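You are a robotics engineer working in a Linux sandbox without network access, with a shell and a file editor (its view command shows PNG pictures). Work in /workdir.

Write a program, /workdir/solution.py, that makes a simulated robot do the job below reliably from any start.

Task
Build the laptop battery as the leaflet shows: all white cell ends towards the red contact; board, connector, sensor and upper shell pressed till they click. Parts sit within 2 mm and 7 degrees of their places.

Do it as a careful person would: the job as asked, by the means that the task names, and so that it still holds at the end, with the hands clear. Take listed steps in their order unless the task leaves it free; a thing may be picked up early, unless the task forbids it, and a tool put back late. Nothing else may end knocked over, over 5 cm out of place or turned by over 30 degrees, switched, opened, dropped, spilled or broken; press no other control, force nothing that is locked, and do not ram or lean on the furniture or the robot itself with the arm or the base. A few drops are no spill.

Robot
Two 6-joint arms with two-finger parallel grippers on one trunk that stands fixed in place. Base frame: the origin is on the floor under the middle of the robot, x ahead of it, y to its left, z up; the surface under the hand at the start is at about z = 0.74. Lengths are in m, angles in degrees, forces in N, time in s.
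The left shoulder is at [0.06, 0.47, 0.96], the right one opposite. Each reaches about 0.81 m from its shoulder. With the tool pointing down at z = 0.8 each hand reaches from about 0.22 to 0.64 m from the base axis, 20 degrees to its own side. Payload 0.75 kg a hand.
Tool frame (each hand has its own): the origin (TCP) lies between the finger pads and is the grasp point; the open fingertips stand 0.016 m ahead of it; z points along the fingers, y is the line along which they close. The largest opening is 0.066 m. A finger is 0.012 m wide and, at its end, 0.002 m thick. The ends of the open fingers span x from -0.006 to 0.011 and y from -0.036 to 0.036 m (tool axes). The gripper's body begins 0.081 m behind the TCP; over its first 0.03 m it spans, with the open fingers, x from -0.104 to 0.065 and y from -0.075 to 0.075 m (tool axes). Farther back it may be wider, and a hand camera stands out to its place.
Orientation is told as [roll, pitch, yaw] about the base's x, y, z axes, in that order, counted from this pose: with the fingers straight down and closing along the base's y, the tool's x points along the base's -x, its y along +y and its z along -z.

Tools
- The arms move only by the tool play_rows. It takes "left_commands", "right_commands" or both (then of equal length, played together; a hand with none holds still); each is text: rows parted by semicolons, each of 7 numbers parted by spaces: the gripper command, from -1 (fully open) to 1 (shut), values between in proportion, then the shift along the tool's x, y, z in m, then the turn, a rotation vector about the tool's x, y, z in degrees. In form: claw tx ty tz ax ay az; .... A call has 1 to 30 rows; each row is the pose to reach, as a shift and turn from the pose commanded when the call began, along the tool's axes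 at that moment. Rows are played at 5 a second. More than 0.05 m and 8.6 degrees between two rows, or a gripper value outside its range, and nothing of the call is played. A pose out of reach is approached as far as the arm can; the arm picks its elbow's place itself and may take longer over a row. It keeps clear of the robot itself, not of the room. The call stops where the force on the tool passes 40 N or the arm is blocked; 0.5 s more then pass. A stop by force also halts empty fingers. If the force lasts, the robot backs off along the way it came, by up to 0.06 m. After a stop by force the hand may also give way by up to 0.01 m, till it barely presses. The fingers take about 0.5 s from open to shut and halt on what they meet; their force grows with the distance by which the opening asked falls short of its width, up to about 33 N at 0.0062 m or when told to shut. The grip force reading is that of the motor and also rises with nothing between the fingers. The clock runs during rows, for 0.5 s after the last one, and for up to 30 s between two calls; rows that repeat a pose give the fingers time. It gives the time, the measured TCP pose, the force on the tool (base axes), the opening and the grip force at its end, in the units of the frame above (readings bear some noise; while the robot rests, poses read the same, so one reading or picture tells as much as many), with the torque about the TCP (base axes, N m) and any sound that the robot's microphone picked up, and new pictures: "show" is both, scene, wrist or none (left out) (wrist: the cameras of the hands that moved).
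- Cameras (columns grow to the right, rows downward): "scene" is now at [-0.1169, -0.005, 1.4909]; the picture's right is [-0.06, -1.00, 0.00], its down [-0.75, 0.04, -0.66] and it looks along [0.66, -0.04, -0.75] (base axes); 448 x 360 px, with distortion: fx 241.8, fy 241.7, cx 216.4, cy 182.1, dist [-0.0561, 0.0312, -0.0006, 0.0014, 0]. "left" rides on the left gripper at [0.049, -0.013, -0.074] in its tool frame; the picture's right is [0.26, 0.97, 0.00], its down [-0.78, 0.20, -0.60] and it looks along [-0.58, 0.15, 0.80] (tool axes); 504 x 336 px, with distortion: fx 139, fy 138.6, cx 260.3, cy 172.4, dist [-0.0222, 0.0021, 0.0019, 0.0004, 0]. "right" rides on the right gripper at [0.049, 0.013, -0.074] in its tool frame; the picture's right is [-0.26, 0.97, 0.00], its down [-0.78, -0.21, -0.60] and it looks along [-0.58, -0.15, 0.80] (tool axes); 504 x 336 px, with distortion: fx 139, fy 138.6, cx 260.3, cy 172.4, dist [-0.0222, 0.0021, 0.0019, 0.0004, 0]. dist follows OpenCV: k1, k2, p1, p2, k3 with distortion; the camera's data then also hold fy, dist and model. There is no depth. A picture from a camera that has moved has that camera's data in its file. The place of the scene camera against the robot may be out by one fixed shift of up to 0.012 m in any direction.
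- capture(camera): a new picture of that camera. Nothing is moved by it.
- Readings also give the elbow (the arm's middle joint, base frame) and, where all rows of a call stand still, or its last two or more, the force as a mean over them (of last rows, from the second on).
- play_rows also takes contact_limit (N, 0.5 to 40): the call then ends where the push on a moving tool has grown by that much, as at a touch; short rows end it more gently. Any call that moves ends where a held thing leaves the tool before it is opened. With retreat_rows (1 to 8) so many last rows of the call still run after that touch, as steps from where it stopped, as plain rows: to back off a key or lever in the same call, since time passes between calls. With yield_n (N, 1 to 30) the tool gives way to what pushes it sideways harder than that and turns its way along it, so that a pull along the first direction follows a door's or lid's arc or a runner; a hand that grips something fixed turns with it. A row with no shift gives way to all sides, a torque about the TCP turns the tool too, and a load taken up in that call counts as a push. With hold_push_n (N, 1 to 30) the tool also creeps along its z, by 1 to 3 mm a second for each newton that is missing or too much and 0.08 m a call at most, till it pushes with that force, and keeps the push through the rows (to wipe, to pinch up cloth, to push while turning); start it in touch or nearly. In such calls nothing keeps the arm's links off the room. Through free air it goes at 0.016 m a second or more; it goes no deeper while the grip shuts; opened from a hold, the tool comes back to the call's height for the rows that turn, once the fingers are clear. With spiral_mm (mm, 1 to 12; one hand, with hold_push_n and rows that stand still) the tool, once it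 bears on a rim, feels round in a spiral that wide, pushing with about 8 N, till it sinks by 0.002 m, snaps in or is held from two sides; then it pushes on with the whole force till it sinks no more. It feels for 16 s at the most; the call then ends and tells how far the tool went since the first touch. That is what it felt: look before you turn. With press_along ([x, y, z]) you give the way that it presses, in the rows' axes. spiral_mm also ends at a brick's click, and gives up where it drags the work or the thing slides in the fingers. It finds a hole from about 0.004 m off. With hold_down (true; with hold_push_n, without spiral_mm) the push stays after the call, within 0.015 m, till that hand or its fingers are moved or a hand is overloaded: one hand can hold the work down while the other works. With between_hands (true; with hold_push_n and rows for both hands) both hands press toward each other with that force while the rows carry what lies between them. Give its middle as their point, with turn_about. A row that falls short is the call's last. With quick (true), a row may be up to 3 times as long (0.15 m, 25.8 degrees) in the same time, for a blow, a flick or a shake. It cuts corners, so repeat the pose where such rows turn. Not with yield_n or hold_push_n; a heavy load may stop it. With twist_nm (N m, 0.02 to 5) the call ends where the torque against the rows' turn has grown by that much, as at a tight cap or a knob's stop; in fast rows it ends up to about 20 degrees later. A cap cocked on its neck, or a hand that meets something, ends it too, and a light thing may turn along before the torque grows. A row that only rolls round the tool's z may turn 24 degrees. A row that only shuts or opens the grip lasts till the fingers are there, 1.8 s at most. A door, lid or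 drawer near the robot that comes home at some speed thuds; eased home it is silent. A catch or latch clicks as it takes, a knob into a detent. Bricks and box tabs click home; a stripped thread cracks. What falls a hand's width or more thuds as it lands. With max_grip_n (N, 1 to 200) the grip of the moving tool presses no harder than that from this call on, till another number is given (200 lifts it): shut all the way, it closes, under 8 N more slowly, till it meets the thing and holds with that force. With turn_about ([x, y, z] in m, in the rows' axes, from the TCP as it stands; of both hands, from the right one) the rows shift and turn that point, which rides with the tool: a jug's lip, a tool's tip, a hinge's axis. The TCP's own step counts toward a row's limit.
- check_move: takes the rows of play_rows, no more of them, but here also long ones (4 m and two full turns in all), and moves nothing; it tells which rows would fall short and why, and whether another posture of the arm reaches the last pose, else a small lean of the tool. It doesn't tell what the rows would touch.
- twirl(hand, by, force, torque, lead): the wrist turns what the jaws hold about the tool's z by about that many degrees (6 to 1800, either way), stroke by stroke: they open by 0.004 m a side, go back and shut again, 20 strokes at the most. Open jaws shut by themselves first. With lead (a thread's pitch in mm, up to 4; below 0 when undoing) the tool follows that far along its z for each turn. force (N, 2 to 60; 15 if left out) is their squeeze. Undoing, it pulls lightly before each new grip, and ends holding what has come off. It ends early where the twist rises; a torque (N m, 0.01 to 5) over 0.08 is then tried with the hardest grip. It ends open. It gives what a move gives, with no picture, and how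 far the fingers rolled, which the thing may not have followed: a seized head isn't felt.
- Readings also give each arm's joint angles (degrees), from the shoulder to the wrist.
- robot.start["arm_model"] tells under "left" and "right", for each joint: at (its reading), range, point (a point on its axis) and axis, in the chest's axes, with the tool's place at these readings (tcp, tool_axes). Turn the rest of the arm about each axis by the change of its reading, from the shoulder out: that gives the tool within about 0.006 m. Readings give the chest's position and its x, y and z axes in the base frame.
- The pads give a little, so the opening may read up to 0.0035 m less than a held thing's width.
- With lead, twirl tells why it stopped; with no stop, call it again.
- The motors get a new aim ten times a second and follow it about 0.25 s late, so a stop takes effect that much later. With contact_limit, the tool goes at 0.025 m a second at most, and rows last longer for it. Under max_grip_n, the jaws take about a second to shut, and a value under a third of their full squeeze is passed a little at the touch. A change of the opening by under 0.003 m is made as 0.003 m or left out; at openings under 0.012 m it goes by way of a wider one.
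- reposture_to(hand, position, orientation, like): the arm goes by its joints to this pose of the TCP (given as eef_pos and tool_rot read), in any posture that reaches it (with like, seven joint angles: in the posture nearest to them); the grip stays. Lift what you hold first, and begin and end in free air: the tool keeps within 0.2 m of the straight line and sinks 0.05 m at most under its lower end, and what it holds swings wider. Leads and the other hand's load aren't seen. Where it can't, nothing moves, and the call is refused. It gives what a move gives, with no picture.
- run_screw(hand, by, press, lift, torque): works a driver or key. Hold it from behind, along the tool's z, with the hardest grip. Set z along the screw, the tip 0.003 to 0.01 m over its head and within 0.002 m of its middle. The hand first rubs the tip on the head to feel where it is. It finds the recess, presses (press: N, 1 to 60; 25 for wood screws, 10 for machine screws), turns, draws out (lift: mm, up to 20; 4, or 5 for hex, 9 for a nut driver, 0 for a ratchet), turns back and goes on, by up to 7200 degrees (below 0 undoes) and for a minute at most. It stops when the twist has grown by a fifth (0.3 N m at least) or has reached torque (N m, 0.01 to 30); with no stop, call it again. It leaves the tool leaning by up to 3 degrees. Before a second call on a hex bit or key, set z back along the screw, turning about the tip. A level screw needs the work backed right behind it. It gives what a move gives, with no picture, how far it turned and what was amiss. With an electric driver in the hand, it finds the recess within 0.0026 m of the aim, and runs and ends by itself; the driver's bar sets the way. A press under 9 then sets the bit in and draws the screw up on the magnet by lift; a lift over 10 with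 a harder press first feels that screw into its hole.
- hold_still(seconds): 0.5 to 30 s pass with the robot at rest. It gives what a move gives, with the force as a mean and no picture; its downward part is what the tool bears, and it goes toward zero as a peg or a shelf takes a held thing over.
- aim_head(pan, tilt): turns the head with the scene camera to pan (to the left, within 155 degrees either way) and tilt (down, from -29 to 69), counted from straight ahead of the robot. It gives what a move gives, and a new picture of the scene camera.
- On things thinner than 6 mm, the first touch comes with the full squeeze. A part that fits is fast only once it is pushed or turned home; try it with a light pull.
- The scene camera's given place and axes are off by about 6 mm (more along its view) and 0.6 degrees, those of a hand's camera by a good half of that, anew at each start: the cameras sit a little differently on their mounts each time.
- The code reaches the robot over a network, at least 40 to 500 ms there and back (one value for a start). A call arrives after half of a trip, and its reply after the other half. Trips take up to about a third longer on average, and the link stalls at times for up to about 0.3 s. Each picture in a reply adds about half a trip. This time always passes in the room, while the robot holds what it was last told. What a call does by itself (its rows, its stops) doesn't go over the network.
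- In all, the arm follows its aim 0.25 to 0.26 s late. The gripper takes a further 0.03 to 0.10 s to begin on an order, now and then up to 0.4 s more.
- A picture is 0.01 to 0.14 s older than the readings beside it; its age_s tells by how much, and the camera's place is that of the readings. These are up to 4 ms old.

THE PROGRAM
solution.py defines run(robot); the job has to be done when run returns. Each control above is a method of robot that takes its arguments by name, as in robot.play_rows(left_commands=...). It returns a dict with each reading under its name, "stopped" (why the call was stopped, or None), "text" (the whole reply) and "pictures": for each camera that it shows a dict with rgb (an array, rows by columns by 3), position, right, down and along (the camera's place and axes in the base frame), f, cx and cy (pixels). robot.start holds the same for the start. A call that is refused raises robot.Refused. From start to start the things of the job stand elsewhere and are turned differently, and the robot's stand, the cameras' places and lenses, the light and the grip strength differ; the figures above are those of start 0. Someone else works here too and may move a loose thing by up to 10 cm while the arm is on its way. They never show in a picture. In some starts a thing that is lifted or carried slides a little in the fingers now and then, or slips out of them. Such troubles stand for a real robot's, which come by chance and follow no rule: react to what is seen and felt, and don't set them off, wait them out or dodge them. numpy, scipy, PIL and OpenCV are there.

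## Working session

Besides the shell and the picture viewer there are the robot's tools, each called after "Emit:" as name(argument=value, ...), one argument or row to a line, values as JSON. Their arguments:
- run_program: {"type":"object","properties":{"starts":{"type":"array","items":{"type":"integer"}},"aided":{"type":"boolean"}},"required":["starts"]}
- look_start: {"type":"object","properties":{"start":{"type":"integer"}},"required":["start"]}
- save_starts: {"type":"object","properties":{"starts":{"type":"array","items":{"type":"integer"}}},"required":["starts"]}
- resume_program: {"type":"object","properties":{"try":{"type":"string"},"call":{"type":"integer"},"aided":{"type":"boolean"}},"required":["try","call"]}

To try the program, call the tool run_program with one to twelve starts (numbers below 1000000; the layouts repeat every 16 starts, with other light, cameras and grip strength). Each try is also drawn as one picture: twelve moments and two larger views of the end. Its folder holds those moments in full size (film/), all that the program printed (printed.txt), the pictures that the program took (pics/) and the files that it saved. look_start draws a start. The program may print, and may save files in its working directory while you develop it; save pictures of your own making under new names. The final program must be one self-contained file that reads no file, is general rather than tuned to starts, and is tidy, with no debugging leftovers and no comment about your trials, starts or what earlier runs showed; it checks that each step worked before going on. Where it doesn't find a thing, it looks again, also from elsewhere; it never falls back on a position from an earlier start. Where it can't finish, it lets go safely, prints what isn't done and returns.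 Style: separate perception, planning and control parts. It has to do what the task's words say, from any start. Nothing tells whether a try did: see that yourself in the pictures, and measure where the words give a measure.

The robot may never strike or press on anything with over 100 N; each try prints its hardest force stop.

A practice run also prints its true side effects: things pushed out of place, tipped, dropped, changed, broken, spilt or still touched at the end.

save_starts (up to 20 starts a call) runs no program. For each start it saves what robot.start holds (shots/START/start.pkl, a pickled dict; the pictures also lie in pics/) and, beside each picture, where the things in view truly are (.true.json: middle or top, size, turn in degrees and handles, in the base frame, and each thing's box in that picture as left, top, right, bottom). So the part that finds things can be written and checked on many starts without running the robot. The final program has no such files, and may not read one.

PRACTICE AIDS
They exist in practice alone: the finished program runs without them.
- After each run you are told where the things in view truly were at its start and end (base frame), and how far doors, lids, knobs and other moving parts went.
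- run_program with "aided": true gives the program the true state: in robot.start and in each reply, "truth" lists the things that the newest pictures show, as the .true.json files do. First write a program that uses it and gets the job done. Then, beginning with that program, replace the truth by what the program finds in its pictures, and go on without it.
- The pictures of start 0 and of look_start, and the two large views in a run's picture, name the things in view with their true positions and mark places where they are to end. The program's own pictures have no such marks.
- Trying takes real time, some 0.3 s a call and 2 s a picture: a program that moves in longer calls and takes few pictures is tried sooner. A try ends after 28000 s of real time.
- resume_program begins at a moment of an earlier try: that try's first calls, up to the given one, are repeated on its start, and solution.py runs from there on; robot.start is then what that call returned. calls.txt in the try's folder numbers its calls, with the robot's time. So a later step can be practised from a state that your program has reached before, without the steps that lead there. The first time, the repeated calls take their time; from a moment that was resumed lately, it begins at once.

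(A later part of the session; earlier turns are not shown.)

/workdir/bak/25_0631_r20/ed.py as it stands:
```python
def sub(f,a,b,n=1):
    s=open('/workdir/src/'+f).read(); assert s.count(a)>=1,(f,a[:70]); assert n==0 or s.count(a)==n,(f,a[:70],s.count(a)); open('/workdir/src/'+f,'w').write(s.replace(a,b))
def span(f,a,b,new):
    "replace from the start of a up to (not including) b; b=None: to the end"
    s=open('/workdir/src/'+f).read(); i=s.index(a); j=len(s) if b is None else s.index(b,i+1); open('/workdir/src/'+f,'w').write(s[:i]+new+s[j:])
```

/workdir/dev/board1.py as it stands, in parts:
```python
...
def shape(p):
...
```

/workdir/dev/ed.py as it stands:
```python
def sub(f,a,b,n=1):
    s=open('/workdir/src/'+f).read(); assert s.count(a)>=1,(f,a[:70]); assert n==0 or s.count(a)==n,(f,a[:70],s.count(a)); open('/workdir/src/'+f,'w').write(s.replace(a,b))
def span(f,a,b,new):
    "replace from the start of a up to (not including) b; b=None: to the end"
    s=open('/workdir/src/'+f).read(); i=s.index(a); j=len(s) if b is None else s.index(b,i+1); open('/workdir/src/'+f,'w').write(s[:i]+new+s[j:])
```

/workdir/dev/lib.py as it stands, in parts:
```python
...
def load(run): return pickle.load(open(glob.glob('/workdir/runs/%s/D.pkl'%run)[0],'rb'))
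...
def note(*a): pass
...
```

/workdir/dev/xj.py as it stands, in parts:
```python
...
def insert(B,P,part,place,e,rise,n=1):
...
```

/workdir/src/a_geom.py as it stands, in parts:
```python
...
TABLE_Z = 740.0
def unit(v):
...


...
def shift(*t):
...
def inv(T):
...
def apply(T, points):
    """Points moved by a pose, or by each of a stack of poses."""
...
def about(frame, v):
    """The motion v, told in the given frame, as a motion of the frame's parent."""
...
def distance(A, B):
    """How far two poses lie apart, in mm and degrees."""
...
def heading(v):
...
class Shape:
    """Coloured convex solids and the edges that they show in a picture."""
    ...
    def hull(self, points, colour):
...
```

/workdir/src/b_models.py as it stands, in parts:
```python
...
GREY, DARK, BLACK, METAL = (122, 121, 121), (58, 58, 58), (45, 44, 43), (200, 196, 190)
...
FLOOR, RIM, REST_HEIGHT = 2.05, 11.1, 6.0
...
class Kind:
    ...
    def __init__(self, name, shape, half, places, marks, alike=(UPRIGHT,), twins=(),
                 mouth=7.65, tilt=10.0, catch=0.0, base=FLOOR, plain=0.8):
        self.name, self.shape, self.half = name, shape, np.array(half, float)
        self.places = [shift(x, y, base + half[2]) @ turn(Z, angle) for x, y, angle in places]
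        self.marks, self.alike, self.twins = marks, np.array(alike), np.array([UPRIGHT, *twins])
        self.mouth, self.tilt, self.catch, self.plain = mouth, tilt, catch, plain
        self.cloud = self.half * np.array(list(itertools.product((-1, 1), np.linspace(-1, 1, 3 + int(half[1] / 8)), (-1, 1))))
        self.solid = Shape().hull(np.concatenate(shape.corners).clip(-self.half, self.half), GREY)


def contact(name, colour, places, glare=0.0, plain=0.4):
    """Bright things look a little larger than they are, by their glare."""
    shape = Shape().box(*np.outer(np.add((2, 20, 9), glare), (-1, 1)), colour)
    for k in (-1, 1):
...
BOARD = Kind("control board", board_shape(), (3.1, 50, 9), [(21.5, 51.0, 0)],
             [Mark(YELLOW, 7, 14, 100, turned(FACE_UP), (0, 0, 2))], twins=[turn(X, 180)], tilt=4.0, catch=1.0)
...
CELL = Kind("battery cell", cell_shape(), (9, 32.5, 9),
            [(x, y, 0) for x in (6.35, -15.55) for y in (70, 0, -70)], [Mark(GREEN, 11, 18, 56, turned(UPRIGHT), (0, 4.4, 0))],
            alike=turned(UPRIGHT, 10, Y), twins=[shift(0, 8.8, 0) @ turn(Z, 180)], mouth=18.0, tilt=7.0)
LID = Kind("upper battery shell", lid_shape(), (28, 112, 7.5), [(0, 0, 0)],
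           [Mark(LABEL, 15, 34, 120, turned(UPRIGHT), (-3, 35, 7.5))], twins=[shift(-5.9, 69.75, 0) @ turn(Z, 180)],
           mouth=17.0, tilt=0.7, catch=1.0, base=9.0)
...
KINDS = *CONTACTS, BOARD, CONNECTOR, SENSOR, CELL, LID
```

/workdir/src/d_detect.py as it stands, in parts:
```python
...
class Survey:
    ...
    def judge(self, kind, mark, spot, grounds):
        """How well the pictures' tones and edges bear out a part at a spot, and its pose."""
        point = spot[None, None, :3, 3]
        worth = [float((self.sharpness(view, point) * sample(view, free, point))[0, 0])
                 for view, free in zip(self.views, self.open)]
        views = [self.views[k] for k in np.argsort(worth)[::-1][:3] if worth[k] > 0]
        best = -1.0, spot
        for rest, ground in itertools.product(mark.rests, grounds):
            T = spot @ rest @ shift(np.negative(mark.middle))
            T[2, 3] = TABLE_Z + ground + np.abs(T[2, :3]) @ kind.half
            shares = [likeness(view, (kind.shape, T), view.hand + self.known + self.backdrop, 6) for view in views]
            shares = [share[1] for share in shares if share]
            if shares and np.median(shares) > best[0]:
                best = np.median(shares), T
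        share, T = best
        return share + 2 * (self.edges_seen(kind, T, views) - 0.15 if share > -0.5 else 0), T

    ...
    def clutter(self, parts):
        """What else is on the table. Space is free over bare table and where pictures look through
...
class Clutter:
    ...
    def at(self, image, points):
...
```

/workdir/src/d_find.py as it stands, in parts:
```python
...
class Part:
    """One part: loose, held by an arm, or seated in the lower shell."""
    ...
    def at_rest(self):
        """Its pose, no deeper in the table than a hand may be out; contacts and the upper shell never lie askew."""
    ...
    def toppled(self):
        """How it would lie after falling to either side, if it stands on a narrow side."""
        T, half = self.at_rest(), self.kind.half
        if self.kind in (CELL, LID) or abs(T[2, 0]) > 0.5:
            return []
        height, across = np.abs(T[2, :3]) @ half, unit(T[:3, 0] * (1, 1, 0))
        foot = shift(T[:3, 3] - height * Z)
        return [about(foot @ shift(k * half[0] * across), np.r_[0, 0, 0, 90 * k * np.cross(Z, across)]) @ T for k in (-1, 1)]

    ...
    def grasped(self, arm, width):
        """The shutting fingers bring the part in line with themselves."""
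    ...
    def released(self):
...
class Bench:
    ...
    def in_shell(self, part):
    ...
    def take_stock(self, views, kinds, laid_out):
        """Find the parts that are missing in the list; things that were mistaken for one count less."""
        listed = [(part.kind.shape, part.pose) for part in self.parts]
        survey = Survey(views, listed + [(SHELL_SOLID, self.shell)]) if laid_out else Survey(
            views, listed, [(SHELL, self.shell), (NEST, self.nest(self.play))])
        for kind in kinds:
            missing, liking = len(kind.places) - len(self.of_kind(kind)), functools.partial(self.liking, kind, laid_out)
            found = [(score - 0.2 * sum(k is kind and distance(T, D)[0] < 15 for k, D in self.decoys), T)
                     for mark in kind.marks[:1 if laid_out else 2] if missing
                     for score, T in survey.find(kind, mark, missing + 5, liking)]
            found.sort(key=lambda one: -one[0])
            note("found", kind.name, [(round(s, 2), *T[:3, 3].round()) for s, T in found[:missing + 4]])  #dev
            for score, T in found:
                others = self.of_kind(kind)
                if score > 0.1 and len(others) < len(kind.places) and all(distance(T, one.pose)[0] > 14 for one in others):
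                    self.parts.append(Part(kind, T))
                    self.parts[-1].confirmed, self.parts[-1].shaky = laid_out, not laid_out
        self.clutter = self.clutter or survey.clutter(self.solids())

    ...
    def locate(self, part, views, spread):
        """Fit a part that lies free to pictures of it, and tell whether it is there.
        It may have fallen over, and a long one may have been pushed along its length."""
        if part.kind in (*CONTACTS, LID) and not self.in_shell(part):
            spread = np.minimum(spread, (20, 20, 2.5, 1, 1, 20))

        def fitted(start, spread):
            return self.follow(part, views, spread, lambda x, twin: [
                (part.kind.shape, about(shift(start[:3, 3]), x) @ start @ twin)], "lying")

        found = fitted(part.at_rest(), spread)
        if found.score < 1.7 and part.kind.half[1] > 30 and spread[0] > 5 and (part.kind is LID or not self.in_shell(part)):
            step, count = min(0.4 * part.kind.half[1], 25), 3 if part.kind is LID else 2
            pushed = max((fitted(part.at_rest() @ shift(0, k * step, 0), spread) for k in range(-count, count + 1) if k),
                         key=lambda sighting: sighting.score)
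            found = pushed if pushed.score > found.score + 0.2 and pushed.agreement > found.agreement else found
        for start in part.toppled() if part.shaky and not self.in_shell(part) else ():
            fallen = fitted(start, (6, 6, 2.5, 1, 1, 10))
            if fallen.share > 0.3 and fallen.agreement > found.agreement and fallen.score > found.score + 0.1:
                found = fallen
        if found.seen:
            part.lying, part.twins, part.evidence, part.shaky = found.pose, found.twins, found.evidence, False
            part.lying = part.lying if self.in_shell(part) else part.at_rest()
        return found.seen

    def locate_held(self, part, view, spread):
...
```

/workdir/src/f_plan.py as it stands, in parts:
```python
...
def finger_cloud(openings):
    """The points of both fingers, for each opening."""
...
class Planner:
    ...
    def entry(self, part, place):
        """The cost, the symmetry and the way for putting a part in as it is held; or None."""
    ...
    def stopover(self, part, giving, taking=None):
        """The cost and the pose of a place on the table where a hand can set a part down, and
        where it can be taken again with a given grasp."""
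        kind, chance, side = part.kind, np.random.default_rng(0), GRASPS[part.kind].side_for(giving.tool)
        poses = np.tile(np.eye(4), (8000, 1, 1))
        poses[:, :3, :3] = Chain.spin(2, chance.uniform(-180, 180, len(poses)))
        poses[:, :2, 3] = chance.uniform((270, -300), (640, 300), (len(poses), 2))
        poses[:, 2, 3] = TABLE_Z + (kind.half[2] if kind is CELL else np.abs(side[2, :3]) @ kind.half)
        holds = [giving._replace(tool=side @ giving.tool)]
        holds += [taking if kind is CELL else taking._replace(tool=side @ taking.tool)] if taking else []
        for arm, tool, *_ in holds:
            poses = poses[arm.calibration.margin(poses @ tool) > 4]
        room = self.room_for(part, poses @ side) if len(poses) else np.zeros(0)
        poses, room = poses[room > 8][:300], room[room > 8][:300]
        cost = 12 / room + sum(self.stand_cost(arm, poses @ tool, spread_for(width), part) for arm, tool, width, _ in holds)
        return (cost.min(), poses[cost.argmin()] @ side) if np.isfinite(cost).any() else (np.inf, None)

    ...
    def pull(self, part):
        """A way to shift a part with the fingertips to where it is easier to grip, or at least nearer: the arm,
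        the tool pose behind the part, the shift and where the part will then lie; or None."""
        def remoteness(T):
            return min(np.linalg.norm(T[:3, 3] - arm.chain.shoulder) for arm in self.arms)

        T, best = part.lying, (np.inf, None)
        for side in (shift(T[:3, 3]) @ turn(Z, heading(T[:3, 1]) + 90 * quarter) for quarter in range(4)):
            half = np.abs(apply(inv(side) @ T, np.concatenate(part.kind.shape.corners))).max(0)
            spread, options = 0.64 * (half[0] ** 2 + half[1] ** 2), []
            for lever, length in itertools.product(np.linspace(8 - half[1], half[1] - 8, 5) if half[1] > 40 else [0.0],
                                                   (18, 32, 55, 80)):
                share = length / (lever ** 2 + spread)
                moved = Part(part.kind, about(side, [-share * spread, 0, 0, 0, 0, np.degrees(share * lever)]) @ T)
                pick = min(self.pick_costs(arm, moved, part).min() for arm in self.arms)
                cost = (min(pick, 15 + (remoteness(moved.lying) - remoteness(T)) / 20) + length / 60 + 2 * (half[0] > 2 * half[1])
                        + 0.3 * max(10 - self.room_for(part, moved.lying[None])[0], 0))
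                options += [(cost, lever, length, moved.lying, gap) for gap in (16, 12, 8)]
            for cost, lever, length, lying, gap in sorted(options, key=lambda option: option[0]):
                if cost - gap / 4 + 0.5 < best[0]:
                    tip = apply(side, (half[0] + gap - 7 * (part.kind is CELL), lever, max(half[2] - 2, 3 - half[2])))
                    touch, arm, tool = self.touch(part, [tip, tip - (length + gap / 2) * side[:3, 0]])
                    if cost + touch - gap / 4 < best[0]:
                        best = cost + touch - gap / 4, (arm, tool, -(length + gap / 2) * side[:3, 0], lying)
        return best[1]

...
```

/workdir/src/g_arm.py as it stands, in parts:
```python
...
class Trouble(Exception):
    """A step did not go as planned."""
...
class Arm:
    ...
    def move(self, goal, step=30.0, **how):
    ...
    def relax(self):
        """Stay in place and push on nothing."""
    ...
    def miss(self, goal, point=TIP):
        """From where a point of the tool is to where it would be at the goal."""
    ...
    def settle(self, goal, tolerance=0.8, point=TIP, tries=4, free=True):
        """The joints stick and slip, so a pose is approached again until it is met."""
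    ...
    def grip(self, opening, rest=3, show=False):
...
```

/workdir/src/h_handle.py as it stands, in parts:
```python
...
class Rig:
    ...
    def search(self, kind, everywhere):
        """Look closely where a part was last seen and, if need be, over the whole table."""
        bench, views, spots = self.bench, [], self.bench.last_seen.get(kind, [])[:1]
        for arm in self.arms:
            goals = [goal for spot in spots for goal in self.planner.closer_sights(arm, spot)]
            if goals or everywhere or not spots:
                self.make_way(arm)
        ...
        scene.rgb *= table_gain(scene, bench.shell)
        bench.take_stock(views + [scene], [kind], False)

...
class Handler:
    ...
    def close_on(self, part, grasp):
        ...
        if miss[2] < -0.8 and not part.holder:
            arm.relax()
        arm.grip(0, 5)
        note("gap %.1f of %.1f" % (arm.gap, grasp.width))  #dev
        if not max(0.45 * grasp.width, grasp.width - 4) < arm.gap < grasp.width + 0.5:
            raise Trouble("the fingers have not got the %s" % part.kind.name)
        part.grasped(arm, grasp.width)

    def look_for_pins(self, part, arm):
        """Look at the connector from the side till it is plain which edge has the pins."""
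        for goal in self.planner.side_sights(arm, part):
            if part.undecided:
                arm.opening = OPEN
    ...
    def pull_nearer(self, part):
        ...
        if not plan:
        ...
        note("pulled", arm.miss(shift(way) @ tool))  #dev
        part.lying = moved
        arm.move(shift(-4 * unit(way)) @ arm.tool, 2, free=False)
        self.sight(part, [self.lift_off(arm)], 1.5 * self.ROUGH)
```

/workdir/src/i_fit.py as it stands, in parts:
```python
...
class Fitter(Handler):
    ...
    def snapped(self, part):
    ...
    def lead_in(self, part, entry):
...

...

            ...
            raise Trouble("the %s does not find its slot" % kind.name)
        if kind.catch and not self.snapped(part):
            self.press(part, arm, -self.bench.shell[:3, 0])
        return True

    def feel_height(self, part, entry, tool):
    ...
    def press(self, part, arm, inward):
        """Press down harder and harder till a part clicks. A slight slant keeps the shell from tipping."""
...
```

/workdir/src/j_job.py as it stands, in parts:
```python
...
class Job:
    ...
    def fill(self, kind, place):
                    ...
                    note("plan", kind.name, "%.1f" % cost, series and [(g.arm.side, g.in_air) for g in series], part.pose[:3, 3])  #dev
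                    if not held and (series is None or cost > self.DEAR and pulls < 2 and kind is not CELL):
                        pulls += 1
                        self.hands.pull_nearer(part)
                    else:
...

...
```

```bash
cd /workdir && python3 - <<'E'
import sys; sys.path.insert(0,'dev')
from ed import *
# regrip before pressing
sub('i_fit.py','''        if kind.catch and not self.snapped(part):
            self.press(part, arm, -self.bench.shell[:3, 0])
        return True
''','''        for room in 3.5, 5.0:
            if kind.catch and not self.snapped(part):
                self.grip_higher(part, entry, room)
                self.press(part, arm, -self.bench.shell[:3, 0])
        return True

    def grip_higher(self, part, entry, room):
        """Shift the fingers up on a part that stands in its slot, so that they stay clear of the rim as it goes home."""
        arm, tips = part.holder, apply(entry.seat @ inv(part.in_hand), finger_cloud(part.width))
        rise = TABLE_Z + RIM + room - tips[:, 2].min()
        note("rise %.1f" % rise)  #dev
        if rise > 1:
            arm.relax()
            part.released()
            arm.grip(part.width + 5)
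            goal = shift(rise * Z) @ arm.tool
            arm.move(goal, free=False)
            arm.settle(goal, (1.5, 1.5, 0.7), tries=2, free=False)
            self.pinch(part, arm, part.width)
''')
sub('h_handle.py','''            arm.relax()
        arm.grip(0, 5)
        note("gap %.1f of %.1f" % (arm.gap, grasp.width))  #dev
        if not max(0.45 * grasp.width, grasp.width - 4) < arm.gap < grasp.width + 0.5:
            raise Trouble("the fingers have not got the %s" % part.kind.name)
        part.grasped(arm, grasp.width)
''','''            arm.relax()
        self.pinch(part, arm, grasp.width)

    @staticmethod
    def pinch(part, arm, width):
        arm.grip(0, 5)
        note("gap %.1f of %.1f" % (arm.gap, width))  #dev
        if not max(0.45 * width, width - 4) < arm.gap < width + 0.5:
            raise Trouble("the fingers have not got the %s" % part.kind.name)
        part.grasped(arm, width)
''')
# pulls
sub('j_job.py','''                    if not held and (series is None or cost > self.DEAR and pulls < 2 and kind is not CELL):
                        pulls += 1
''','''                    awkward = (cost > self.DEAR or part.tries > 3) and kind is not CELL and not self.bench.in_shell(part)
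                    if not held and (series is None or awkward and pulls < 3):
                        pulls += 1
''')
sub('h_handle.py','''        part.lying = moved
''','''        part.lying, part.tries = moved, 0
''')
sub('f_plan.py','''                moved = Part(part.kind, about(side, [-share * spread, 0, 0, 0, 0, np.degrees(share * lever)]) @ T)
''','''                moved = about(side, [-share * spread, 0, 0, 0, 0, np.degrees(share * lever)]) @ T
                moved[2, 3] = clutter.at(clutter.ground, moved[:3, 3]) + np.abs(T[2, :3]) @ part.kind.half
                moved = Part(part.kind, moved)
''')
sub('f_plan.py','''        T, best = part.lying, (np.inf, None)
''','''        T, clutter, best = part.lying, self.bench.clutter, (np.inf, None)
''')
E
grep -h "gap .* of" runs/020*/log.txt | awk '{print $NF, $(NF-2)}' | sort | uniq -c | sort -k2,2n -k3,3n | awk '{a[$2]=a[$2]" "$3"x"$1} END{for(k in a) print k":"a[k]}'
```

```text
6.0: 5.1x6 5.3x2 5.4x7 5.5x2
18.0: 0.0x2 15.2x1 16.7x22 16.8x13 17.3x5 17.4x2 17.5x1
6.2: 4.0x1 4.1x3 4.2x2 4.3x1
4.0: 2.7x15 2.8x5 2.9x19 3.0x3
16.0: 14.7x1 14.8x2 14.9x5 15.0x2
40.0: 38.9x1 39.0x1 39.2x2
24.0: 22.9x1 23.0x4
34.0: 32.6x1 32.9x1 33.0x1
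56.0: 54.7x1 54.8x1 54.9x3 55.0x1
```

```bash
cd /workdir && python3 - <<'E'
import sys; sys.path.insert(0,'dev')
from ed import *
sub('h_handle.py','''        self.pinch(part, arm, grasp.width)

    @staticmethod
    def pinch(part, arm, width):
        arm.grip(0, 5)
        note("gap %.1f of %.1f" % (arm.gap, width))  #dev
        if not max(0.45 * width, width - 4) < arm.gap < width + 0.5:
            raise Trouble("the fingers have not got the %s" % part.kind.name)
        part.grasped(arm, width)
''','''        arm.grip(0, 5)
        note("gap %.1f of %.1f" % (arm.gap, grasp.width))  #dev
        if not max(0.45 * grasp.width, grasp.width - 4) < arm.gap < grasp.width + 0.5:
            raise Trouble("the fingers have not got the %s" % part.kind.name)
        part.grasped(arm, grasp.width)
''')
sub('i_fit.py','''            self.pinch(part, arm, part.width)
''','''            arm.grip(0, 5)
            note("regripped gap %.1f" % arm.gap, arm.miss(goal))  #dev
            part.grasped(arm, part.width)
''')
sub('b_models.py','''        self.solid = Shape().hull(np.concatenate(shape.corners).clip(-self.half, self.half), GREY)
''','''        self.solid = Shape().hull(np.concatenate(shape.corners).clip(-self.half, self.half), GREY)

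    def height(self, T):
        """How high its middle is over the ground when it is turned so."""
        return self.half[2] if self is CELL else np.abs(T[2, :3]) @ self.half
''')
sub('f_plan.py','''+ np.abs(T[2, :3]) @ part.kind.half
''','''+ part.kind.height(T)
''')
sub('f_plan.py','''TABLE_Z + (kind.half[2] if kind is CELL else np.abs(side[2, :3]) @ kind.half)''','''TABLE_Z + kind.height(side)''')
sub('d_detect.py','''TABLE_Z + ground + np.abs(T[2, :3]) @ kind.half''','''TABLE_Z + ground + kind.height(T)''')
sub('d_find.py','''np.abs(T[2, :3]) @ half, unit(''','''self.kind.height(T), unit(''')
E
sleep 420; cat /tmp/sv0.log /tmp/sv1.log | wc -l
```

```text
38
```

```bash
cd /workdir && sleep 170; cat /tmp/sv0.log /tmp/sv1.log | wc -l; cat > dev/t2.py <<'E'
from lib import *
R=pickle.load(open('dev/sv0.pkl','rb'))+pickle.load(open('dev/sv1.pkl','rb'))
runs=sorted({r['run'] for r in R}); print(len(runs))
for w in 0,2:
  for k,kind in enumerate(KINDS):
    wrong=[];miss=[];ts=[];fs=[]
    for run in runs:
        c=sorted([r for r in R if r['run']==run and r['kind']==k],key=lambda r:-(r['share']+r['like']+w*(r['agr']-.15))); got=[]
        for r in c:
            s=r['share']+r['like']+w*(r['agr']-.15)
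            lim=30 if kind in(LID,BOARD,CELL) else 12
            if r['off']>lim and all(distance(r['T'],g['T'])[0]>14 for g in got): fs.append(s)
            if s>.1 and len(got)<len(kind.places) and all(distance(r['T'],g['T'])[0]>14 for g in got):
                got.append(r)
                if r['off']>lim and r['n']==len(kind.places): wrong.append((run[-8:],round(s,2),round(r['off'])))
                else: ts.append(s)
        if len(got)<len(kind.places): miss.append(run[-8:])
    print(w,kind.name,'wrong',wrong,'miss',miss,'true',np.percentile(ts,[0,5,25,50]).round(2),'false',np.percentile(fs,[90,99,100]).round(2))
E
dev/py dev/t2.py
```

```text
50
51Traceback (most recent call last):
  File "/workdir/dev/t2.py", line 8, in <module>
    c=sorted([r for r in R if r['run']==run and r['kind']==k],key=lambda r:-(r['share']+r['like']+w*(r['agr']-.15))); got=[]
  File "/workdir/dev/t2.py", line 8, in <lambda>
    c=sorted([r for r in R if r['run']==run and r['kind']==k],key=lambda r:-(r['share']+r['like']+w*(r['agr']-.15))); got=[]
                                                                                                     ~^^^^^^^
KeyError: 'agr'
```

```bash
cd /workdir && sleep 30; dev/py dev/t2.py
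```

```text
51
0 minus contact wrong [('start105', np.float64(0.39), 271)] miss [] true [0.53 0.6  0.72 0.78] false [0.33 0.48 0.72]
0 bridge contact wrong [('_start44', np.float64(0.35), 375), ('start105', np.float64(0.25), 405), ('_start96', np.float64(0.25), 24)] miss [] true [0.19 0.36 0.49 0.64] false [0.29 0.34 0.43]
0 plus contact wrong [] miss [] true [0.56 0.63 0.74 0.84] false [0.47 0.57 0.6 ]
0 control board wrong [] miss ['_start69', '_start76'] true [0.32 0.38 0.6  0.67] false [-0.18  0.01  0.14]
0 connector wrong [] miss [] true [0.57 0.66 0.8  0.85] false [-0.29 -0.16 -0.08]
0 heat sensor wrong [] miss [] true [0.44 0.5  0.66 0.73] false [0.23 0.29 0.85]
0 battery cell wrong [('_start91', np.float64(0.78), 48)] miss ['_start75'] true [0.54 0.69 0.76 0.81] false [-0.29  0.18  0.78]
0 upper battery shell wrong [('_start93', np.float64(0.59), 73)] miss [] true [0.5  0.52 0.62 0.68] false [0.04 0.31 0.59]
2 minus contact wrong [] miss [] true [0.61 0.84 1.   1.08] false [0.48 0.85 1.05]
2 bridge contact wrong [] miss [] true [0.51 0.84 1.06 1.2 ] false [0.25 0.42 0.81]
2 plus contact wrong [] miss [] true [0.65 0.79 0.91 1.03] false [0.57 0.72 0.84]
2 control board wrong [] miss ['_start69'] true [0.1  0.65 0.81 0.92] false [-0.36 -0.05  0.05]
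2 connector wrong [] miss [] true [1.07 1.11 1.48 1.57] false [-0.25 -0.06 -0.01]
2 heat sensor wrong [] miss [] true [0.81 0.93 1.06 1.26] false [0.31 0.42 1.36]
2 battery cell wrong [('_start91', np.float64(1.24), 48)] miss ['_start75'] true [0.73 0.98 1.16 1.29] false [-0.39  0.13  1.24]
2 upper battery shell wrong [('_start93', np.float64(1.15), 73)] miss [] true [1.49 1.53 1.64 1.72] false [0.02 0.42 1.15]
```

```bash
cd /workdir && cat > dev/t2.py <<'E'
from lib import *
R=pickle.load(open('dev/sv0.pkl','rb'))+pickle.load(open('dev/sv1.pkl','rb'))
for run,k in ('start69',3),('start76',3),('start75',6),('start91',6),('start78',5):
    print(run)
    for r in R:
        if r['run'].endswith(run) and r['kind']==k: print('  share %.2f agr %.2f like %.2f rest %.2f off %.0f which %d'%(r['share'],r['agr'],r['like'],r['on_rest'],r['off'],r['which']),r['T'][:3,3].round(),round(heading(r['T'][:3,1])))
E
dev/py dev/t2.py; grep -h "found control board" runs/*start69/log.txt runs/*start76/log.txt;  grep -h "found battery" runs/*start75/log.txt runs/*start91/log.txt
```

```text
start69
  share -1.00 agr 0.15 like 0.00 rest 0.00 off 6 which 0 [330. -62. 747.] 132
  share -0.13 agr 0.09 like -0.34 rest 0.00 off 370 which 0 [ 405. -430.  743.] 180
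  share -0.93 agr 0.15 like -0.25 rest 0.00 off 352 which 0 [ 406. -412.  743.] 144
  share -0.30 agr 0.02 like -0.27 rest 0.00 off 371 which 0 [ 461. -414.  743.] -150
  share -1.00 agr 0.15 like 0.00 rest 0.00 off 21 which 0 [315. -85. 747.] -96
  share -1.00 agr 0.15 like -0.20 rest 0.00 off 344 which 0 [ 418. -400.  747.] 120
start76
  share -0.25 agr 0.32 like 0.00 rest 0.00 off 3 which 0 [361. -41. 743.] 108
  share -0.01 agr 0.07 like -0.35 rest 0.00 off 444 which 0 [ 418. -482.  743.] 180
  share -0.58 agr 0.15 like -0.27 rest 0.00 off 429 which 0 [ 421. -467.  743.] 144
  share -0.66 agr 0.15 like 0.00 rest 0.00 off 47 which 0 [334.  -1. 743.] 138
  share -0.19 agr 0.01 like -0.27 rest 0.00 off 441 which 0 [ 476. -467.  743.] -150
  share -0.72 agr 0.15 like -0.20 rest 0.00 off 415 which 0 [ 439. -449.  743.] -72
start75
  share 0.81 agr 0.39 like 0.00 rest 0.00 off 4 which 4 [402.  -9. 749.] -54
  share 0.91 agr 0.45 like 0.00 rest 0.00 off 1 which 2 [438. 106. 749.] 96
  share 0.69 agr 0.33 like 0.00 rest 0.00 off 8 which 1 [651. 220. 749.] -36
  share 0.75 agr 0.37 like 0.00 rest 0.00 off 1 which 3 [331. 300. 749.] 0
  share 0.67 agr 0.33 like 0.00 rest 0.00 off 11 which 5 [705. 323. 749.] 96
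  share -1.00 agr 0.15 like 0.00 rest 0.00 off 63 which 0 [370. 170. 751.] 96
  share -1.00 agr 0.15 like 0.00 rest 0.00 off 5 which 0 [350. 110. 751.] -174
  share -0.63 agr 0.15 like 0.00 rest 0.00 off 26 which 4 [407.  19. 749.] -114
  share -0.83 agr 0.15 like 0.00 rest 0.00 off 29 which 2 [446. 132. 749.] 36
  share -1.00 agr 0.15 like 0.00 rest 0.00 off 29 which 4 [402. -35. 751.] -114
  share -0.55 agr 0.15 like 0.00 rest 0.00 off 28 which 2 [422.  82. 749.] 42
start91
  share 0.80 agr 0.37 like 0.00 rest 0.00 off 2 which 4 [400. -14. 749.] -54
  share 0.84 agr 0.36 like 0.00 rest 0.00 off 2 which 3 [331. 295. 749.] 0
  share 0.72 agr 0.37 like 0.00 rest 0.00 off 3 which 0 [352. 102. 749.] 180
  share 0.71 agr 0.28 like 0.00 rest 0.00 off 5 which 1 [649. 218. 749.] -36
  share 0.69 agr 0.29 like 0.00 rest 0.00 off 10 which 5 [705. 318. 749.] 96
  share 0.78 agr 0.38 like 0.00 rest 0.00 off 48 which 2 [441.  51. 749.] 102
  share -0.30 agr 0.11 like 0.00 rest 0.06 off 31 which 3 [358. 276. 750.] 126
  share -0.75 agr 0.15 like 0.00 rest 0.00 off 22 which 4 [407.   9. 749.] -114
  share -0.33 agr 0.09 like 0.00 rest 0.00 off 28 which 3 [313. 314. 749.] -60
  share -0.28 agr 0.10 like 0.00 rest 0.00 off 19 which 3 [315. 284. 749.] -126
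  share -0.85 agr 0.15 like 0.00 rest 0.00 off 32 which 4 [407. -43. 749.] -114
start78
  share 0.85 agr 0.41 like 0.00 rest 0.00 off 999 which -1 [ 635. -125.  743.] 180
  share 0.19 agr 0.12 like 0.00 rest 0.00 off 999 which -1 [ 495. -245.  743.] -18
  share 0.18 agr 0.13 like 0.00 rest 0.00 off 999 which -1 [ 522. -230.  743.] -18
  share 0.10 agr 0.10 like 0.00 rest 0.00 off 999 which -1 [ 470. -260.  743.] -18
  share 0.20 agr 0.12 like 0.00 rest 0.00 off 999 which -1 [ 548. -218.  743.] 72
  share -0.09 agr 0.08 like 0.00 rest 0.00 off 999 which -1 [755. 290. 743.] -90
[32 95] found control board (-0.47,402,-430,743) (-0.55,461,-414,743) (-1,330,-62,747) (-1,315,-85,747) (-1.19,415,-398,747)
[181 392] found control board (0.54,284,-51,743) (-0.49,402,-426,743) (-0.65,458,-414,743) (-0.73,256,-6,743) (-0.8,311,-93,743)
[32 104] found control board (-0.18,361,-41,743) (-0.37,418,-482,743) (-0.47,476,-467,743) (-0.69,334,-1,743) (-0.84,421,-467,743)
[161 389] found control board (0.5,356,-38,743) (-0.3,420,-478,743) (-0.46,476,-464,743) (-0.8,466,-449,743) (-0.89,419,-464,743)
[32 94] found battery cell (0.92,438,106,749) (0.82,402,-9,749) (0.76,331,300,749) (0.69,649,222,749) (0.67,705,323,749) (-0.53,422,82,749) (-0.58,407,19,749) (-0.8,446,132,749) (-1,348,110,751) (-1,370,170,751)
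[595 1072] found battery cell (0.88,368,163,749) (-0.33,383,195,749) (-0.42,389,143,749) (-0.78,354,186,749) (-0.83,352,165,749)
[33 97] found battery cell (0.84,331,295,749) (0.83,400,-14,749) (0.76,441,51,749) (0.73,352,102,749) (0.72,707,327,749) (0.71,649,218,749) (-0.29,315,284,749) (-0.31,358,276,750) (-0.31,313,314,749) (-0.61,323,121,749)
```

```bash
cd /workdir && python3 - <<'E'
import sys; sys.path.insert(0,'dev')
from ed import *
sub('d_find.py','''.shaky = laid_out, not laid_out''','''.shaky = score > 0.75, not laid_out''')
sub('d_find.py','''        if found.seen:
            part.lying, part.twins, part.evidence, part.shaky = found.pose, found.twins, found.evidence, False
            part.lying = part.lying if self.in_shell(part) else part.at_rest()
        return found.seen
''','''        seen = found.seen and (part.confirmed or found.score > min(1.5 * part.kind.plain, 0.6))
        if seen:
            part.lying, part.twins, part.evidence, part.shaky = found.pose, found.twins, found.evidence, False
            part.lying = part.lying if self.in_shell(part) else part.at_rest()
            part.confirmed |= found.score > 1
        return seen
''')
sub('h_handle.py','''[kind], False)''','''[kind], not everywhere and not spots)''')
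sub('d_find.py','''        """Find the parts that are missing in the list; things that were mistaken for one count less."""''','''        """Find the parts that are missing in the list, as they are laid out or as they may have fallen.
        Things that have been mistaken for one count less."""''')
E
dev/save r21; dev/build
```

```text
(no output)
```

Emit:
run_program(
  starts=[115,121,123,122,112,114,110,111],
  aided=true,
)

```text
start 115: the program ran to its end; ended at 1444 s after 630 calls; force stops 0; side effects: none; picture: runs/021_start115/film.png
truly, at the start (base frame, m): minus contact middle [0.373, -0.139, 0.755], turned -83.0 degrees; bridge contact middle [0.379, -0.187, 0.755], turned -83.0 degrees; bridge contact middle [0.439, -0.131, 0.755], turned -83.0 degrees; plus contact middle [0.444, -0.179, 0.755], turned -83.0 degrees; battery cell middle [0.288, 0.158, 0.749], turned 178.0 degrees; battery cell middle [0.287, 0.2, 0.749], turned -171.0 degrees; battery cell middle [0.364, 0.16, 0.749], turned -99.0 degrees; battery cell middle [0.301, 0.098, 0.749], turned -38.0 degrees; battery cell middle [0.353, -0.004, 0.749], turned 69.0 degrees; battery cell middle [0.591, 0.201, 0.749], turned 49.0 degrees; control board middle [0.638, -0.129, 0.743], turned -87.0 degrees; connector middle [0.291, -0.022, 0.743], turned -45.0 degrees; heat sensor middle [0.311, -0.214, 0.743], turned -175.0 degrees; upper battery shell middle [0.578, 0.053, 0.747], turned -93.0 degrees; lower battery shell middle [0.448, 0.06, 0.746], turned -90.0 degrees; red lead middle [0.352, -0.285, 0.742]
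truly, at the end (base frame, m): connector middle [0.47, 0.005, 0.754], turned 90.0 degrees; upper battery shell middle [0.448, 0.06, 0.758], turned -90.0 degrees; yellow lead middle [0.352, -0.405, 0.742]; red lead middle [0.352, -0.285, 0.742]; white tray middle [0.418, 0.45, 0.757], turned -90.0 degrees; wide yellow plug middle [0.45, -0.38, 0.744], turned -90.0 degrees; blue lead middle [0.352, -0.525, 0.742]; slim yellow plug middle [0.45, -0.43, 0.744], turned -90.0 degrees; slim red plug middle [0.45, -0.31, 0.744], turned -90.0 degrees; cell rest middle [0.448, 0.27, 0.745], turned -90.0 degrees; wide blue plug middle [0.45, -0.5, 0.744], turned -90.0 degrees; wide red plug middle [0.45, -0.26, 0.744], turned -90.0 degrees; slim blue plug middle [0.45, -0.55, 0.744], turned -90.0 degrees; pink phone middle [0.603, -0.424, 0.816], turned -90.0 degrees; white phone middle [0.603, -0.342, 0.816], turned -90.0 degrees; swab tube middle [0.598, 0.375, 0.78], turned -90.0 degrees
Stopped: the upper battery shell could not be fitted.
Not done: upper battery shell.

start 121: the program ran to its end; ended at 702 s after 301 calls; force stops 1, the hardest at 40 N; side effects: none; picture: runs/021_start121/film.png
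truly, at the start (base frame, m): minus contact middle [0.406, -0.231, 0.755], turned -90.0 degrees; bridge contact middle [0.406, -0.279, 0.755], turned -90.0 degrees; bridge contact middle [0.472, -0.231, 0.755], turned -90.0 degrees; plus contact middle [0.472, -0.279, 0.755], turned -90.0 degrees; battery cell middle [0.372, 0.184, 0.755], turned -90.0 degrees; battery cell middle [0.399, -0.036, 0.749], turned -122.0 degrees; battery cell middle [0.418, -0.136, 0.749], turned -64.0 degrees; battery cell middle [0.662, 0.082, 0.749], turned 6.0 degrees; battery cell middle [0.654, 0.164, 0.749], turned 131.0 degrees; battery cell middle [0.408, 0.063, 0.749], turned 162.0 degrees; control board middle [0.658, -0.239, 0.743], turned 60.0 degrees; connector middle [0.338, 0.057, 0.743], turned 146.0 degrees; heat sensor middle [0.398, -0.384, 0.743], turned 179.0 degrees; upper battery shell middle [0.661, -0.062, 0.747], turned -80.0 degrees; yellow cloth middle [0.524, 0.679, 0.743], its own corners [[0.344, 0.833, 0.743], [0.37, 0.512, 0.743], [0.693, 0.531, 0.743], [0.667, 0.853, 0.743]], 100% lying open; red lead middle [0.402, -0.385, 0.742]
truly, at the end (base frame, m): minus contact middle [0.5, 0.078, 0.757], turned 88.0 degrees; bridge contact middle [0.497, 0.008, 0.755], turned 88.0 degrees; plus contact middle [0.494, -0.132, 0.752], turned -91.0 degrees; battery cell middle [0.372, 0.184, 0.755], turned -90.0 degrees; battery cell middle [0.399, -0.036, 0.749], turned -122.0 degrees; battery cell middle [0.418, -0.136, 0.749], turned -64.0 degrees; battery cell middle [0.662, 0.082, 0.749], turned 6.0 degrees; battery cell middle [0.654, 0.164, 0.749], turned 131.0 degrees; battery cell middle [0.408, 0.063, 0.749], turned 162.0 degrees; control board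 middle [0.524, 0.023, 0.757], turned 89.0 degrees; connector middle [0.338, 0.057, 0.743], turned 146.0 degrees; heat sensor middle [0.398, -0.384, 0.743], turned 179.0 degrees; upper battery shell middle [0.661, -0.062, 0.747], turned -80.0 degrees; red lead middle [0.402, -0.385, 0.742]; yellow lead middle [0.402, -0.505, 0.742]; white tray middle [0.468, 0.35, 0.757], turned -90.0 degrees
Stopped: the control board could not be fitted.
Not done: control board, connector, heat sensor, battery cell, battery cell, battery cell, battery cell, battery cell, battery cell, upper battery shell.

start 123: the program ran to its end; ended at 1262 s after 595 calls; force stops 0; side effects: none; picture: runs/021_start123/film.png
truly, at the start (base frame, m): minus contact middle [0.405, -0.114, 0.755], turned -98.0 degrees; bridge contact middle [0.399, -0.162, 0.755], turned -98.0 degrees; bridge contact middle [0.471, -0.124, 0.755], turned -98.0 degrees; plus contact middle [0.464, -0.171, 0.755], turned -98.0 degrees; battery cell middle [0.355, 0.105, 0.749], turned 2.0 degrees; battery cell middle [0.644, 0.218, 0.752], turned 153.0 degrees; battery cell middle [0.437, 0.101, 0.749], turned -84.0 degrees; battery cell middle [0.331, 0.295, 0.749], turned 178.0 degrees; battery cell middle [0.4, -0.01, 0.749], turned 124.0 degrees; battery cell middle [0.71, 0.33, 0.749], turned 96.0 degrees; control board middle [0.645, -0.131, 0.747], turned -139.0 degrees; connector middle [0.423, 0.174, 0.743], turned 65.0 degrees; heat sensor middle [0.356, -0.279, 0.743], turned -1.0 degrees; upper battery shell middle [0.592, 0.063, 0.747], turned -92.0 degrees; red lead middle [0.402, -0.285, 0.742]; contact rest middle [0.493, -0.151, 0.745], turned -98.0 degrees
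truly, at the end (base frame, m): connector middle [0.519, 0.006, 0.754], turned 89.0 degrees; upper battery shell middle [0.497, 0.061, 0.756], turned -90.0 degrees; yellow lead middle [0.402, -0.405, 0.742]; red lead middle [0.403, -0.285, 0.742]; blue lead middle [0.402, -0.525, 0.742]; white tray middle [0.468, 0.45, 0.757], turned -90.0 degrees; wide yellow plug middle [0.501, -0.38, 0.744], turned -90.0 degrees; slim yellow plug middle [0.5, -0.43, 0.744], turned -90.0 degrees; slim red plug middle [0.501, -0.31, 0.744], turned -90.0 degrees; cell rest middle [0.498, 0.27, 0.745], turned -90.0 degrees; wide blue plug middle [0.501, -0.5, 0.744], turned -90.0 degrees; wide red plug middle [0.502, -0.26, 0.744], turned -90.0 degrees; slim blue plug middle [0.5, -0.55, 0.744], turned -90.0 degrees; pink phone middle [0.653, -0.424, 0.816], turned -90.0 degrees; white phone middle [0.653, -0.342, 0.816], turned -90.0 degrees; contact rest middle [0.493, -0.152, 0.745], turned -98.0 degrees
The battery is built.

start 122: the program ran to its end; ended at 1346 s after 630 calls; force stops 0; side effects: none; picture: runs/021_start122/film.png
truly, at the start (base frame, m): minus contact middle [0.412, -0.136, 0.755], turned -92.0 degrees; bridge contact middle [0.41, -0.184, 0.755], turned -92.0 degrees; bridge contact middle [0.478, -0.138, 0.755], turned -92.0 degrees; plus contact middle [0.476, -0.186, 0.755], turned -92.0 degrees; battery cell middle [0.376, 0.098, 0.749], turned 21.0 degrees; battery cell middle [0.438, 0.27, 0.755], turned 90.0 degrees; battery cell middle [0.436, -0.035, 0.749], turned 94.0 degrees; battery cell middle [0.388, 0.153, 0.749], turned -167.0 degrees; battery cell middle [0.326, 0.247, 0.749], turned 51.0 degrees;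 battery cell middle [0.411, 0.194, 0.749], turned 174.0 degrees; control board middle [0.339, -0.1, 0.743], turned -86.0 degrees; connector middle [0.351, -0.009, 0.743], turned -1.0 degrees; heat sensor middle [0.361, 0.041, 0.743], turned -45.0 degrees; upper battery shell middle [0.63, 0.05, 0.747], turned -88.0 degrees; lower battery shell middle [0.498, 0.06, 0.746], turned -90.0 degrees; red lead middle [0.402, -0.285, 0.742]
truly, at the end (base frame, m): connector middle [0.519, 0.006, 0.754], turned 90.0 degrees; upper battery shell middle [0.497, 0.061, 0.756], turned -90.0 degrees; yellow lead middle [0.402, -0.405, 0.742]; red lead middle [0.402, -0.285, 0.742]; blue lead middle [0.402, -0.525, 0.742]; white tray middle [0.468, 0.45, 0.757], turned -90.0 degrees; wide yellow plug middle [0.501, -0.38, 0.744], turned -90.0 degrees; slim yellow plug middle [0.5, -0.43, 0.744], turned -90.0 degrees; slim red plug middle [0.5, -0.31, 0.744], turned -90.0 degrees; cell rest middle [0.498, 0.27, 0.745], turned -90.0 degrees; wide blue plug middle [0.501, -0.5, 0.744], turned -90.0 degrees; wide red plug middle [0.501, -0.26, 0.744], turned -90.0 degrees; slim blue plug middle [0.5, -0.55, 0.744], turned -90.0 degrees; contact rest middle [0.503, -0.164, 0.745], turned -92.0 degrees; pink phone middle [0.653, -0.424, 0.816], turned -90.0 degrees; white phone middle [0.653, -0.342, 0.816], turned -90.0 degrees
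The battery is built.

start 112: the program ran to its end; ended at 1134 s after 558 calls; force stops 0; side effects: none; picture: runs/021_start112/film.png
truly, at the start (base frame, m): minus contact middle [0.356, -0.234, 0.755], turned -92.0 degrees; bridge contact middle [0.354, -0.282, 0.755], turned -92.0 degrees; bridge contact middle [0.422, -0.237, 0.755], turned -92.0 degrees; plus contact middle [0.42, -0.285, 0.755], turned -92.0 degrees; battery cell middle [0.294, 0.165, 0.749], turned -115.0 degrees; battery cell middle [0.346, -0.05, 0.749], turned 151.0 degrees; battery cell middle [0.45, 0.186, 0.755], turned 93.0 degrees; battery cell middle [0.659, 0.078, 0.749], turned -94.0 degrees; battery cell middle [0.324, 0.027, 0.749], turned 70.0 degrees; battery cell middle [0.614, 0.177, 0.752], turned -45.0 degrees; control board middle [0.363, -0.311, 0.749], turned -174.0 degrees; connector middle [0.298, -0.125, 0.743], turned -122.0 degrees; heat sensor middle [0.658, -0.178, 0.743], turned 39.0 degrees; upper battery shell middle [0.581, -0.06, 0.747], turned -84.0 degrees; cell rest middle [0.472, 0.168, 0.745], turned -89.0 degrees; contact rest middle [0.447, -0.261, 0.745], turned -92.0 degrees
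truly, at the end (base frame, m): bridge contact middle [0.443, -0.076, 0.751], turned 90.0 degrees; bridge contact middle [0.443, -0.005, 0.751], turned 90.0 degrees; plus contact middle [0.443, -0.145, 0.751], turned -90.0 degrees; battery cell middle [0.432, 0.03, 0.751], turned -90.0 degrees; battery cell middle [0.453, -0.041, 0.751], turned -90.0 degrees; battery cell middle [0.454, -0.11, 0.751], turned -90.0 degrees; battery cell middle [0.431, -0.11, 0.751], turned -90.0 degrees; battery cell middle [0.453, 0.03, 0.751], turned -90.0 degrees; battery cell middle [0.432, -0.041, 0.751], turned -90.0 degrees; control board middle [0.469, 0.011, 0.751], turned 90.0 degrees; connector middle [0.469, -0.096, 0.754], turned 90.0 degrees; heat sensor middle [0.469, -0.131, 0.751], turned 92.0 degrees; upper battery shell middle [0.448, -0.04, 0.756], turned -90.0 degrees; red lead middle [0.352, -0.385, 0.742]; white tray middle [0.418, 0.35, 0.757], turned -90.0 degrees; yellow lead middle [0.352, -0.505, 0.742]
The battery is built.

start 114: the program ran to its end; ended at 834 s after 398 calls; force stops 0; side effects: pack board on the floor; picture: runs/021_start114/film.png
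truly, at the start (base frame, m): minus contact middle [0.328, -0.295, 0.755], turned -89.0 degrees; bridge contact middle [0.329, -0.343, 0.755], turned -89.0 degrees; bridge contact middle [0.394, -0.294, 0.755], turned -89.0 degrees; plus contact middle [0.395, -0.342, 0.755], turned -89.0 degrees; battery cell middle [0.394, 0.054, 0.749], turned 179.0 degrees; battery cell middle [0.282, 0.135, 0.749], turned -77.0 degrees; battery cell middle [0.361, -0.065, 0.749], turned -135.0 degrees; battery cell middle [0.628, -0.053, 0.749], turned -88.0 degrees; battery cell middle [0.34, -0.167, 0.749], turned 152.0 degrees; battery cell middle [0.666, 0.144, 0.749], turned 115.0 degrees; control board middle [0.528, -0.418, 0.743], turned 120.0 degrees; connector middle [0.631, -0.214, 0.743], turned -105.0 degrees; heat sensor middle [0.304, -0.048, 0.743], turned 49.0 degrees; upper battery shell middle [0.533, -0.071, 0.747], turned -86.0 degrees; cell rest middle [0.467, 0.124, 0.745], turned -91.0 degrees; lower battery shell middle [0.448, -0.09, 0.746], turned -90.0 degrees
truly, at the end (base frame, m): minus contact middle [0.444, 0.015, 0.751], turned 90.0 degrees; bridge contact middle [0.444, -0.125, 0.751], turned -89.0 degrees; plus contact middle [0.444, -0.195, 0.751], turned -90.0 degrees; battery cell middle [0.394, 0.054, 0.749], turned 179.0 degrees; battery cell middle [0.282, 0.135, 0.749], turned -77.0 degrees; battery cell middle [0.361, -0.065, 0.749], turned -135.0 degrees; battery cell middle [0.628, -0.053, 0.749], turned -88.0 degrees; battery cell middle [0.34, -0.167, 0.749], turned 152.0 degrees; battery cell middle [0.666, 0.144, 0.749], turned 115.0 degrees; connector middle [0.631, -0.214, 0.743], turned -105.0 degrees; heat sensor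 middle [0.304, -0.048, 0.743], turned 49.0 degrees; upper battery shell middle [0.533, -0.071, 0.747], turned -86.0 degrees; red lead middle [0.352, -0.435, 0.742]; contact rest middle [0.421, -0.317, 0.745], turned -89.0 degrees; white tray middle [0.418, 0.3, 0.757], turned -90.0 degrees; wide red plug middle [0.45, -0.41, 0.744], turned -90.0 degrees
Stopped: the control board could not be fitted.
Not done: control board, connector, heat sensor, battery cell, battery cell, battery cell, battery cell, battery cell, battery cell, upper battery shell.

start 110: the program ran to its end; ended at 1179 s after 601 calls; force stops 0; side effects: none; picture: runs/021_start110/film.png
truly, at the start (base frame, m): minus contact middle [0.328, -0.087, 0.755], turned -81.0 degrees; bridge contact middle [0.336, -0.135, 0.755], turned -81.0 degrees; bridge contact middle [0.393, -0.077, 0.755], turned -81.0 degrees; plus contact middle [0.401, -0.124, 0.755], turned -81.0 degrees; battery cell middle [0.43, 0.297, 0.755], turned 99.0 degrees; battery cell middle [0.288, 0.329, 0.749], turned 25.0 degrees; battery cell middle [0.32, 0.097, 0.749], turned -83.0 degrees; battery cell middle [0.285, 0.164, 0.749], turned -166.0 degrees; battery cell middle [0.622, 0.315, 0.749], turned 45.0 degrees; battery cell middle [0.361, 0.234, 0.749], turned 80.0 degrees; control board middle [0.507, -0.223, 0.743], turned 29.0 degrees; connector middle [0.374, 0.04, 0.743], turned -47.0 degrees; heat sensor middle [0.637, -0.114, 0.743], turned -161.0 degrees; upper battery shell middle [0.578, 0.119, 0.747], turned -102.0 degrees; contact rest middle [0.423, -0.096, 0.745], turned -81.0 degrees; red lead middle [0.352, -0.235, 0.742]
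truly, at the end (base frame, m): upper battery shell middle [0.448, 0.11, 0.756], turned -90.0 degrees; yellow lead middle [0.352, -0.355, 0.742]; blue lead middle [0.352, -0.475, 0.742]; red lead middle [0.352, -0.235, 0.742]; slim yellow plug middle [0.45, -0.38, 0.744], turned -90.0 degrees; wide yellow plug middle [0.451, -0.33, 0.744], turned -90.0 degrees; cell rest middle [0.448, 0.32, 0.745], turned -90.0 degrees; white tray middle [0.418, 0.5, 0.757], turned -90.0 degrees; wide blue plug middle [0.451, -0.45, 0.744], turned -90.0 degrees; slim red plug middle [0.45, -0.26, 0.744], turned -90.0 degrees; slim blue plug middle [0.45, -0.5, 0.744], turned -90.0 degrees; wide red plug middle [0.451, -0.21, 0.744], turned -90.0 degrees; pink phone middle [0.603, -0.374, 0.816], turned -90.0 degrees; white phone middle [0.603, -0.292, 0.816], turned -90.0 degrees; black phone middle [0.603, -0.456, 0.816], turned -90.0 degrees; swab tube middle [0.598, 0.425, 0.78], turned -90.0 degrees
The battery is built.

start 111: the program ran to its end; ended at 1145 s after 560 calls; force stops 0; side effects: none; picture: runs/021_start111/film.png
truly, at the start (base frame, m): minus contact middle [0.338, -0.13, 0.755], turned -88.0 degrees; bridge contact middle [0.34, -0.178, 0.755], turned -88.0 degrees; bridge contact middle [0.404, -0.127, 0.755], turned -88.0 degrees; plus contact middle [0.406, -0.175, 0.755], turned -88.0 degrees; battery cell middle [0.613, 0.223, 0.749], turned -93.0 degrees; battery cell middle [0.348, 0.014, 0.749], turned -37.0 degrees; battery cell middle [0.593, 0.313, 0.749], turned -45.0 degrees; battery cell middle [0.339, 0.125, 0.749], turned -105.0 degrees; battery cell middle [0.451, 0.232, 0.755], turned 39.0 degrees;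 battery cell middle [0.508, 0.284, 0.755], turned 99.0 degrees; control board middle [0.481, -0.281, 0.746], turned -103.0 degrees; connector middle [0.283, -0.025, 0.743], turned 5.0 degrees; heat sensor middle [0.345, -0.061, 0.743], turned 100.0 degrees; upper battery shell middle [0.554, 0.06, 0.747], turned 93.0 degrees; cell rest middle [0.409, 0.268, 0.745], turned -81.0 degrees; contact rest middle [0.431, -0.15, 0.745], turned -88.0 degrees
truly, at the end (base frame, m): connector middle [0.47, 0.005, 0.754], turned 89.0 degrees; upper battery shell middle [0.448, 0.06, 0.756], turned -90.0 degrees; yellow lead middle [0.352, -0.405, 0.742]; red lead middle [0.352, -0.285, 0.742]; white tray middle [0.418, 0.45, 0.757], turned -90.0 degrees; wide yellow plug middle [0.45, -0.38, 0.744], turned -90.0 degrees; cell rest middle [0.409, 0.268, 0.745], turned -81.0 degrees; blue lead middle [0.352, -0.525, 0.742]; slim yellow plug middle [0.45, -0.43, 0.744], turned -90.0 degrees; slim red plug middle [0.45, -0.31, 0.744], turned -90.0 degrees; wide blue plug middle [0.45, -0.5, 0.744], turned -90.0 degrees; wide red plug middle [0.45, -0.26, 0.744], turned -90.0 degrees; slim blue plug middle [0.45, -0.55, 0.744], turned -90.0 degrees; pink phone middle [0.603, -0.424, 0.816], turned -90.0 degrees; white phone middle [0.603, -0.342, 0.816], turned -90.0 degrees; swab tube middle [0.598, 0.375, 0.78], turned -90.0 degrees
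The battery is built.
```

```bash
cd /workdir; python3 dev/sl.py 021_start114 4 200 | cut -c1-230 | head -120
```

```text
##### 021_start114 
 STEP4@520 
  [290] plan 6.8 RL~R~ @0.2 g17.5/18.0 
  [297] plan 5.7 RL~R~ @0.2 g17.3/18.0 
  [309] plan 3.9 LR~ @0.2 g0.5/6.2 T:the fingers..ontrol board STOPPED stopped in row 7 (left hand): the he
```

```bash
cd /workdir && python3 dev/sl.py 021_start121 4 200 | cut -c1-230 | head -150
```

```text
##### 021_start121 
 STEP4@363 
  [161] plan 6.8 RL~ @-0.4 g17.3/18.0 
  [169] plan 5.5 RL~ @0.2 g4.1/6.2 
  [180] plan 3.7 L | d(7.4 b-0.4 a3.0) | d(1.0 b4.2 a0.5) s(0.6 b-1.3) h(3.0) LV(1.3 1.1) DN(-0.2 -0.4) rise 3.3
```

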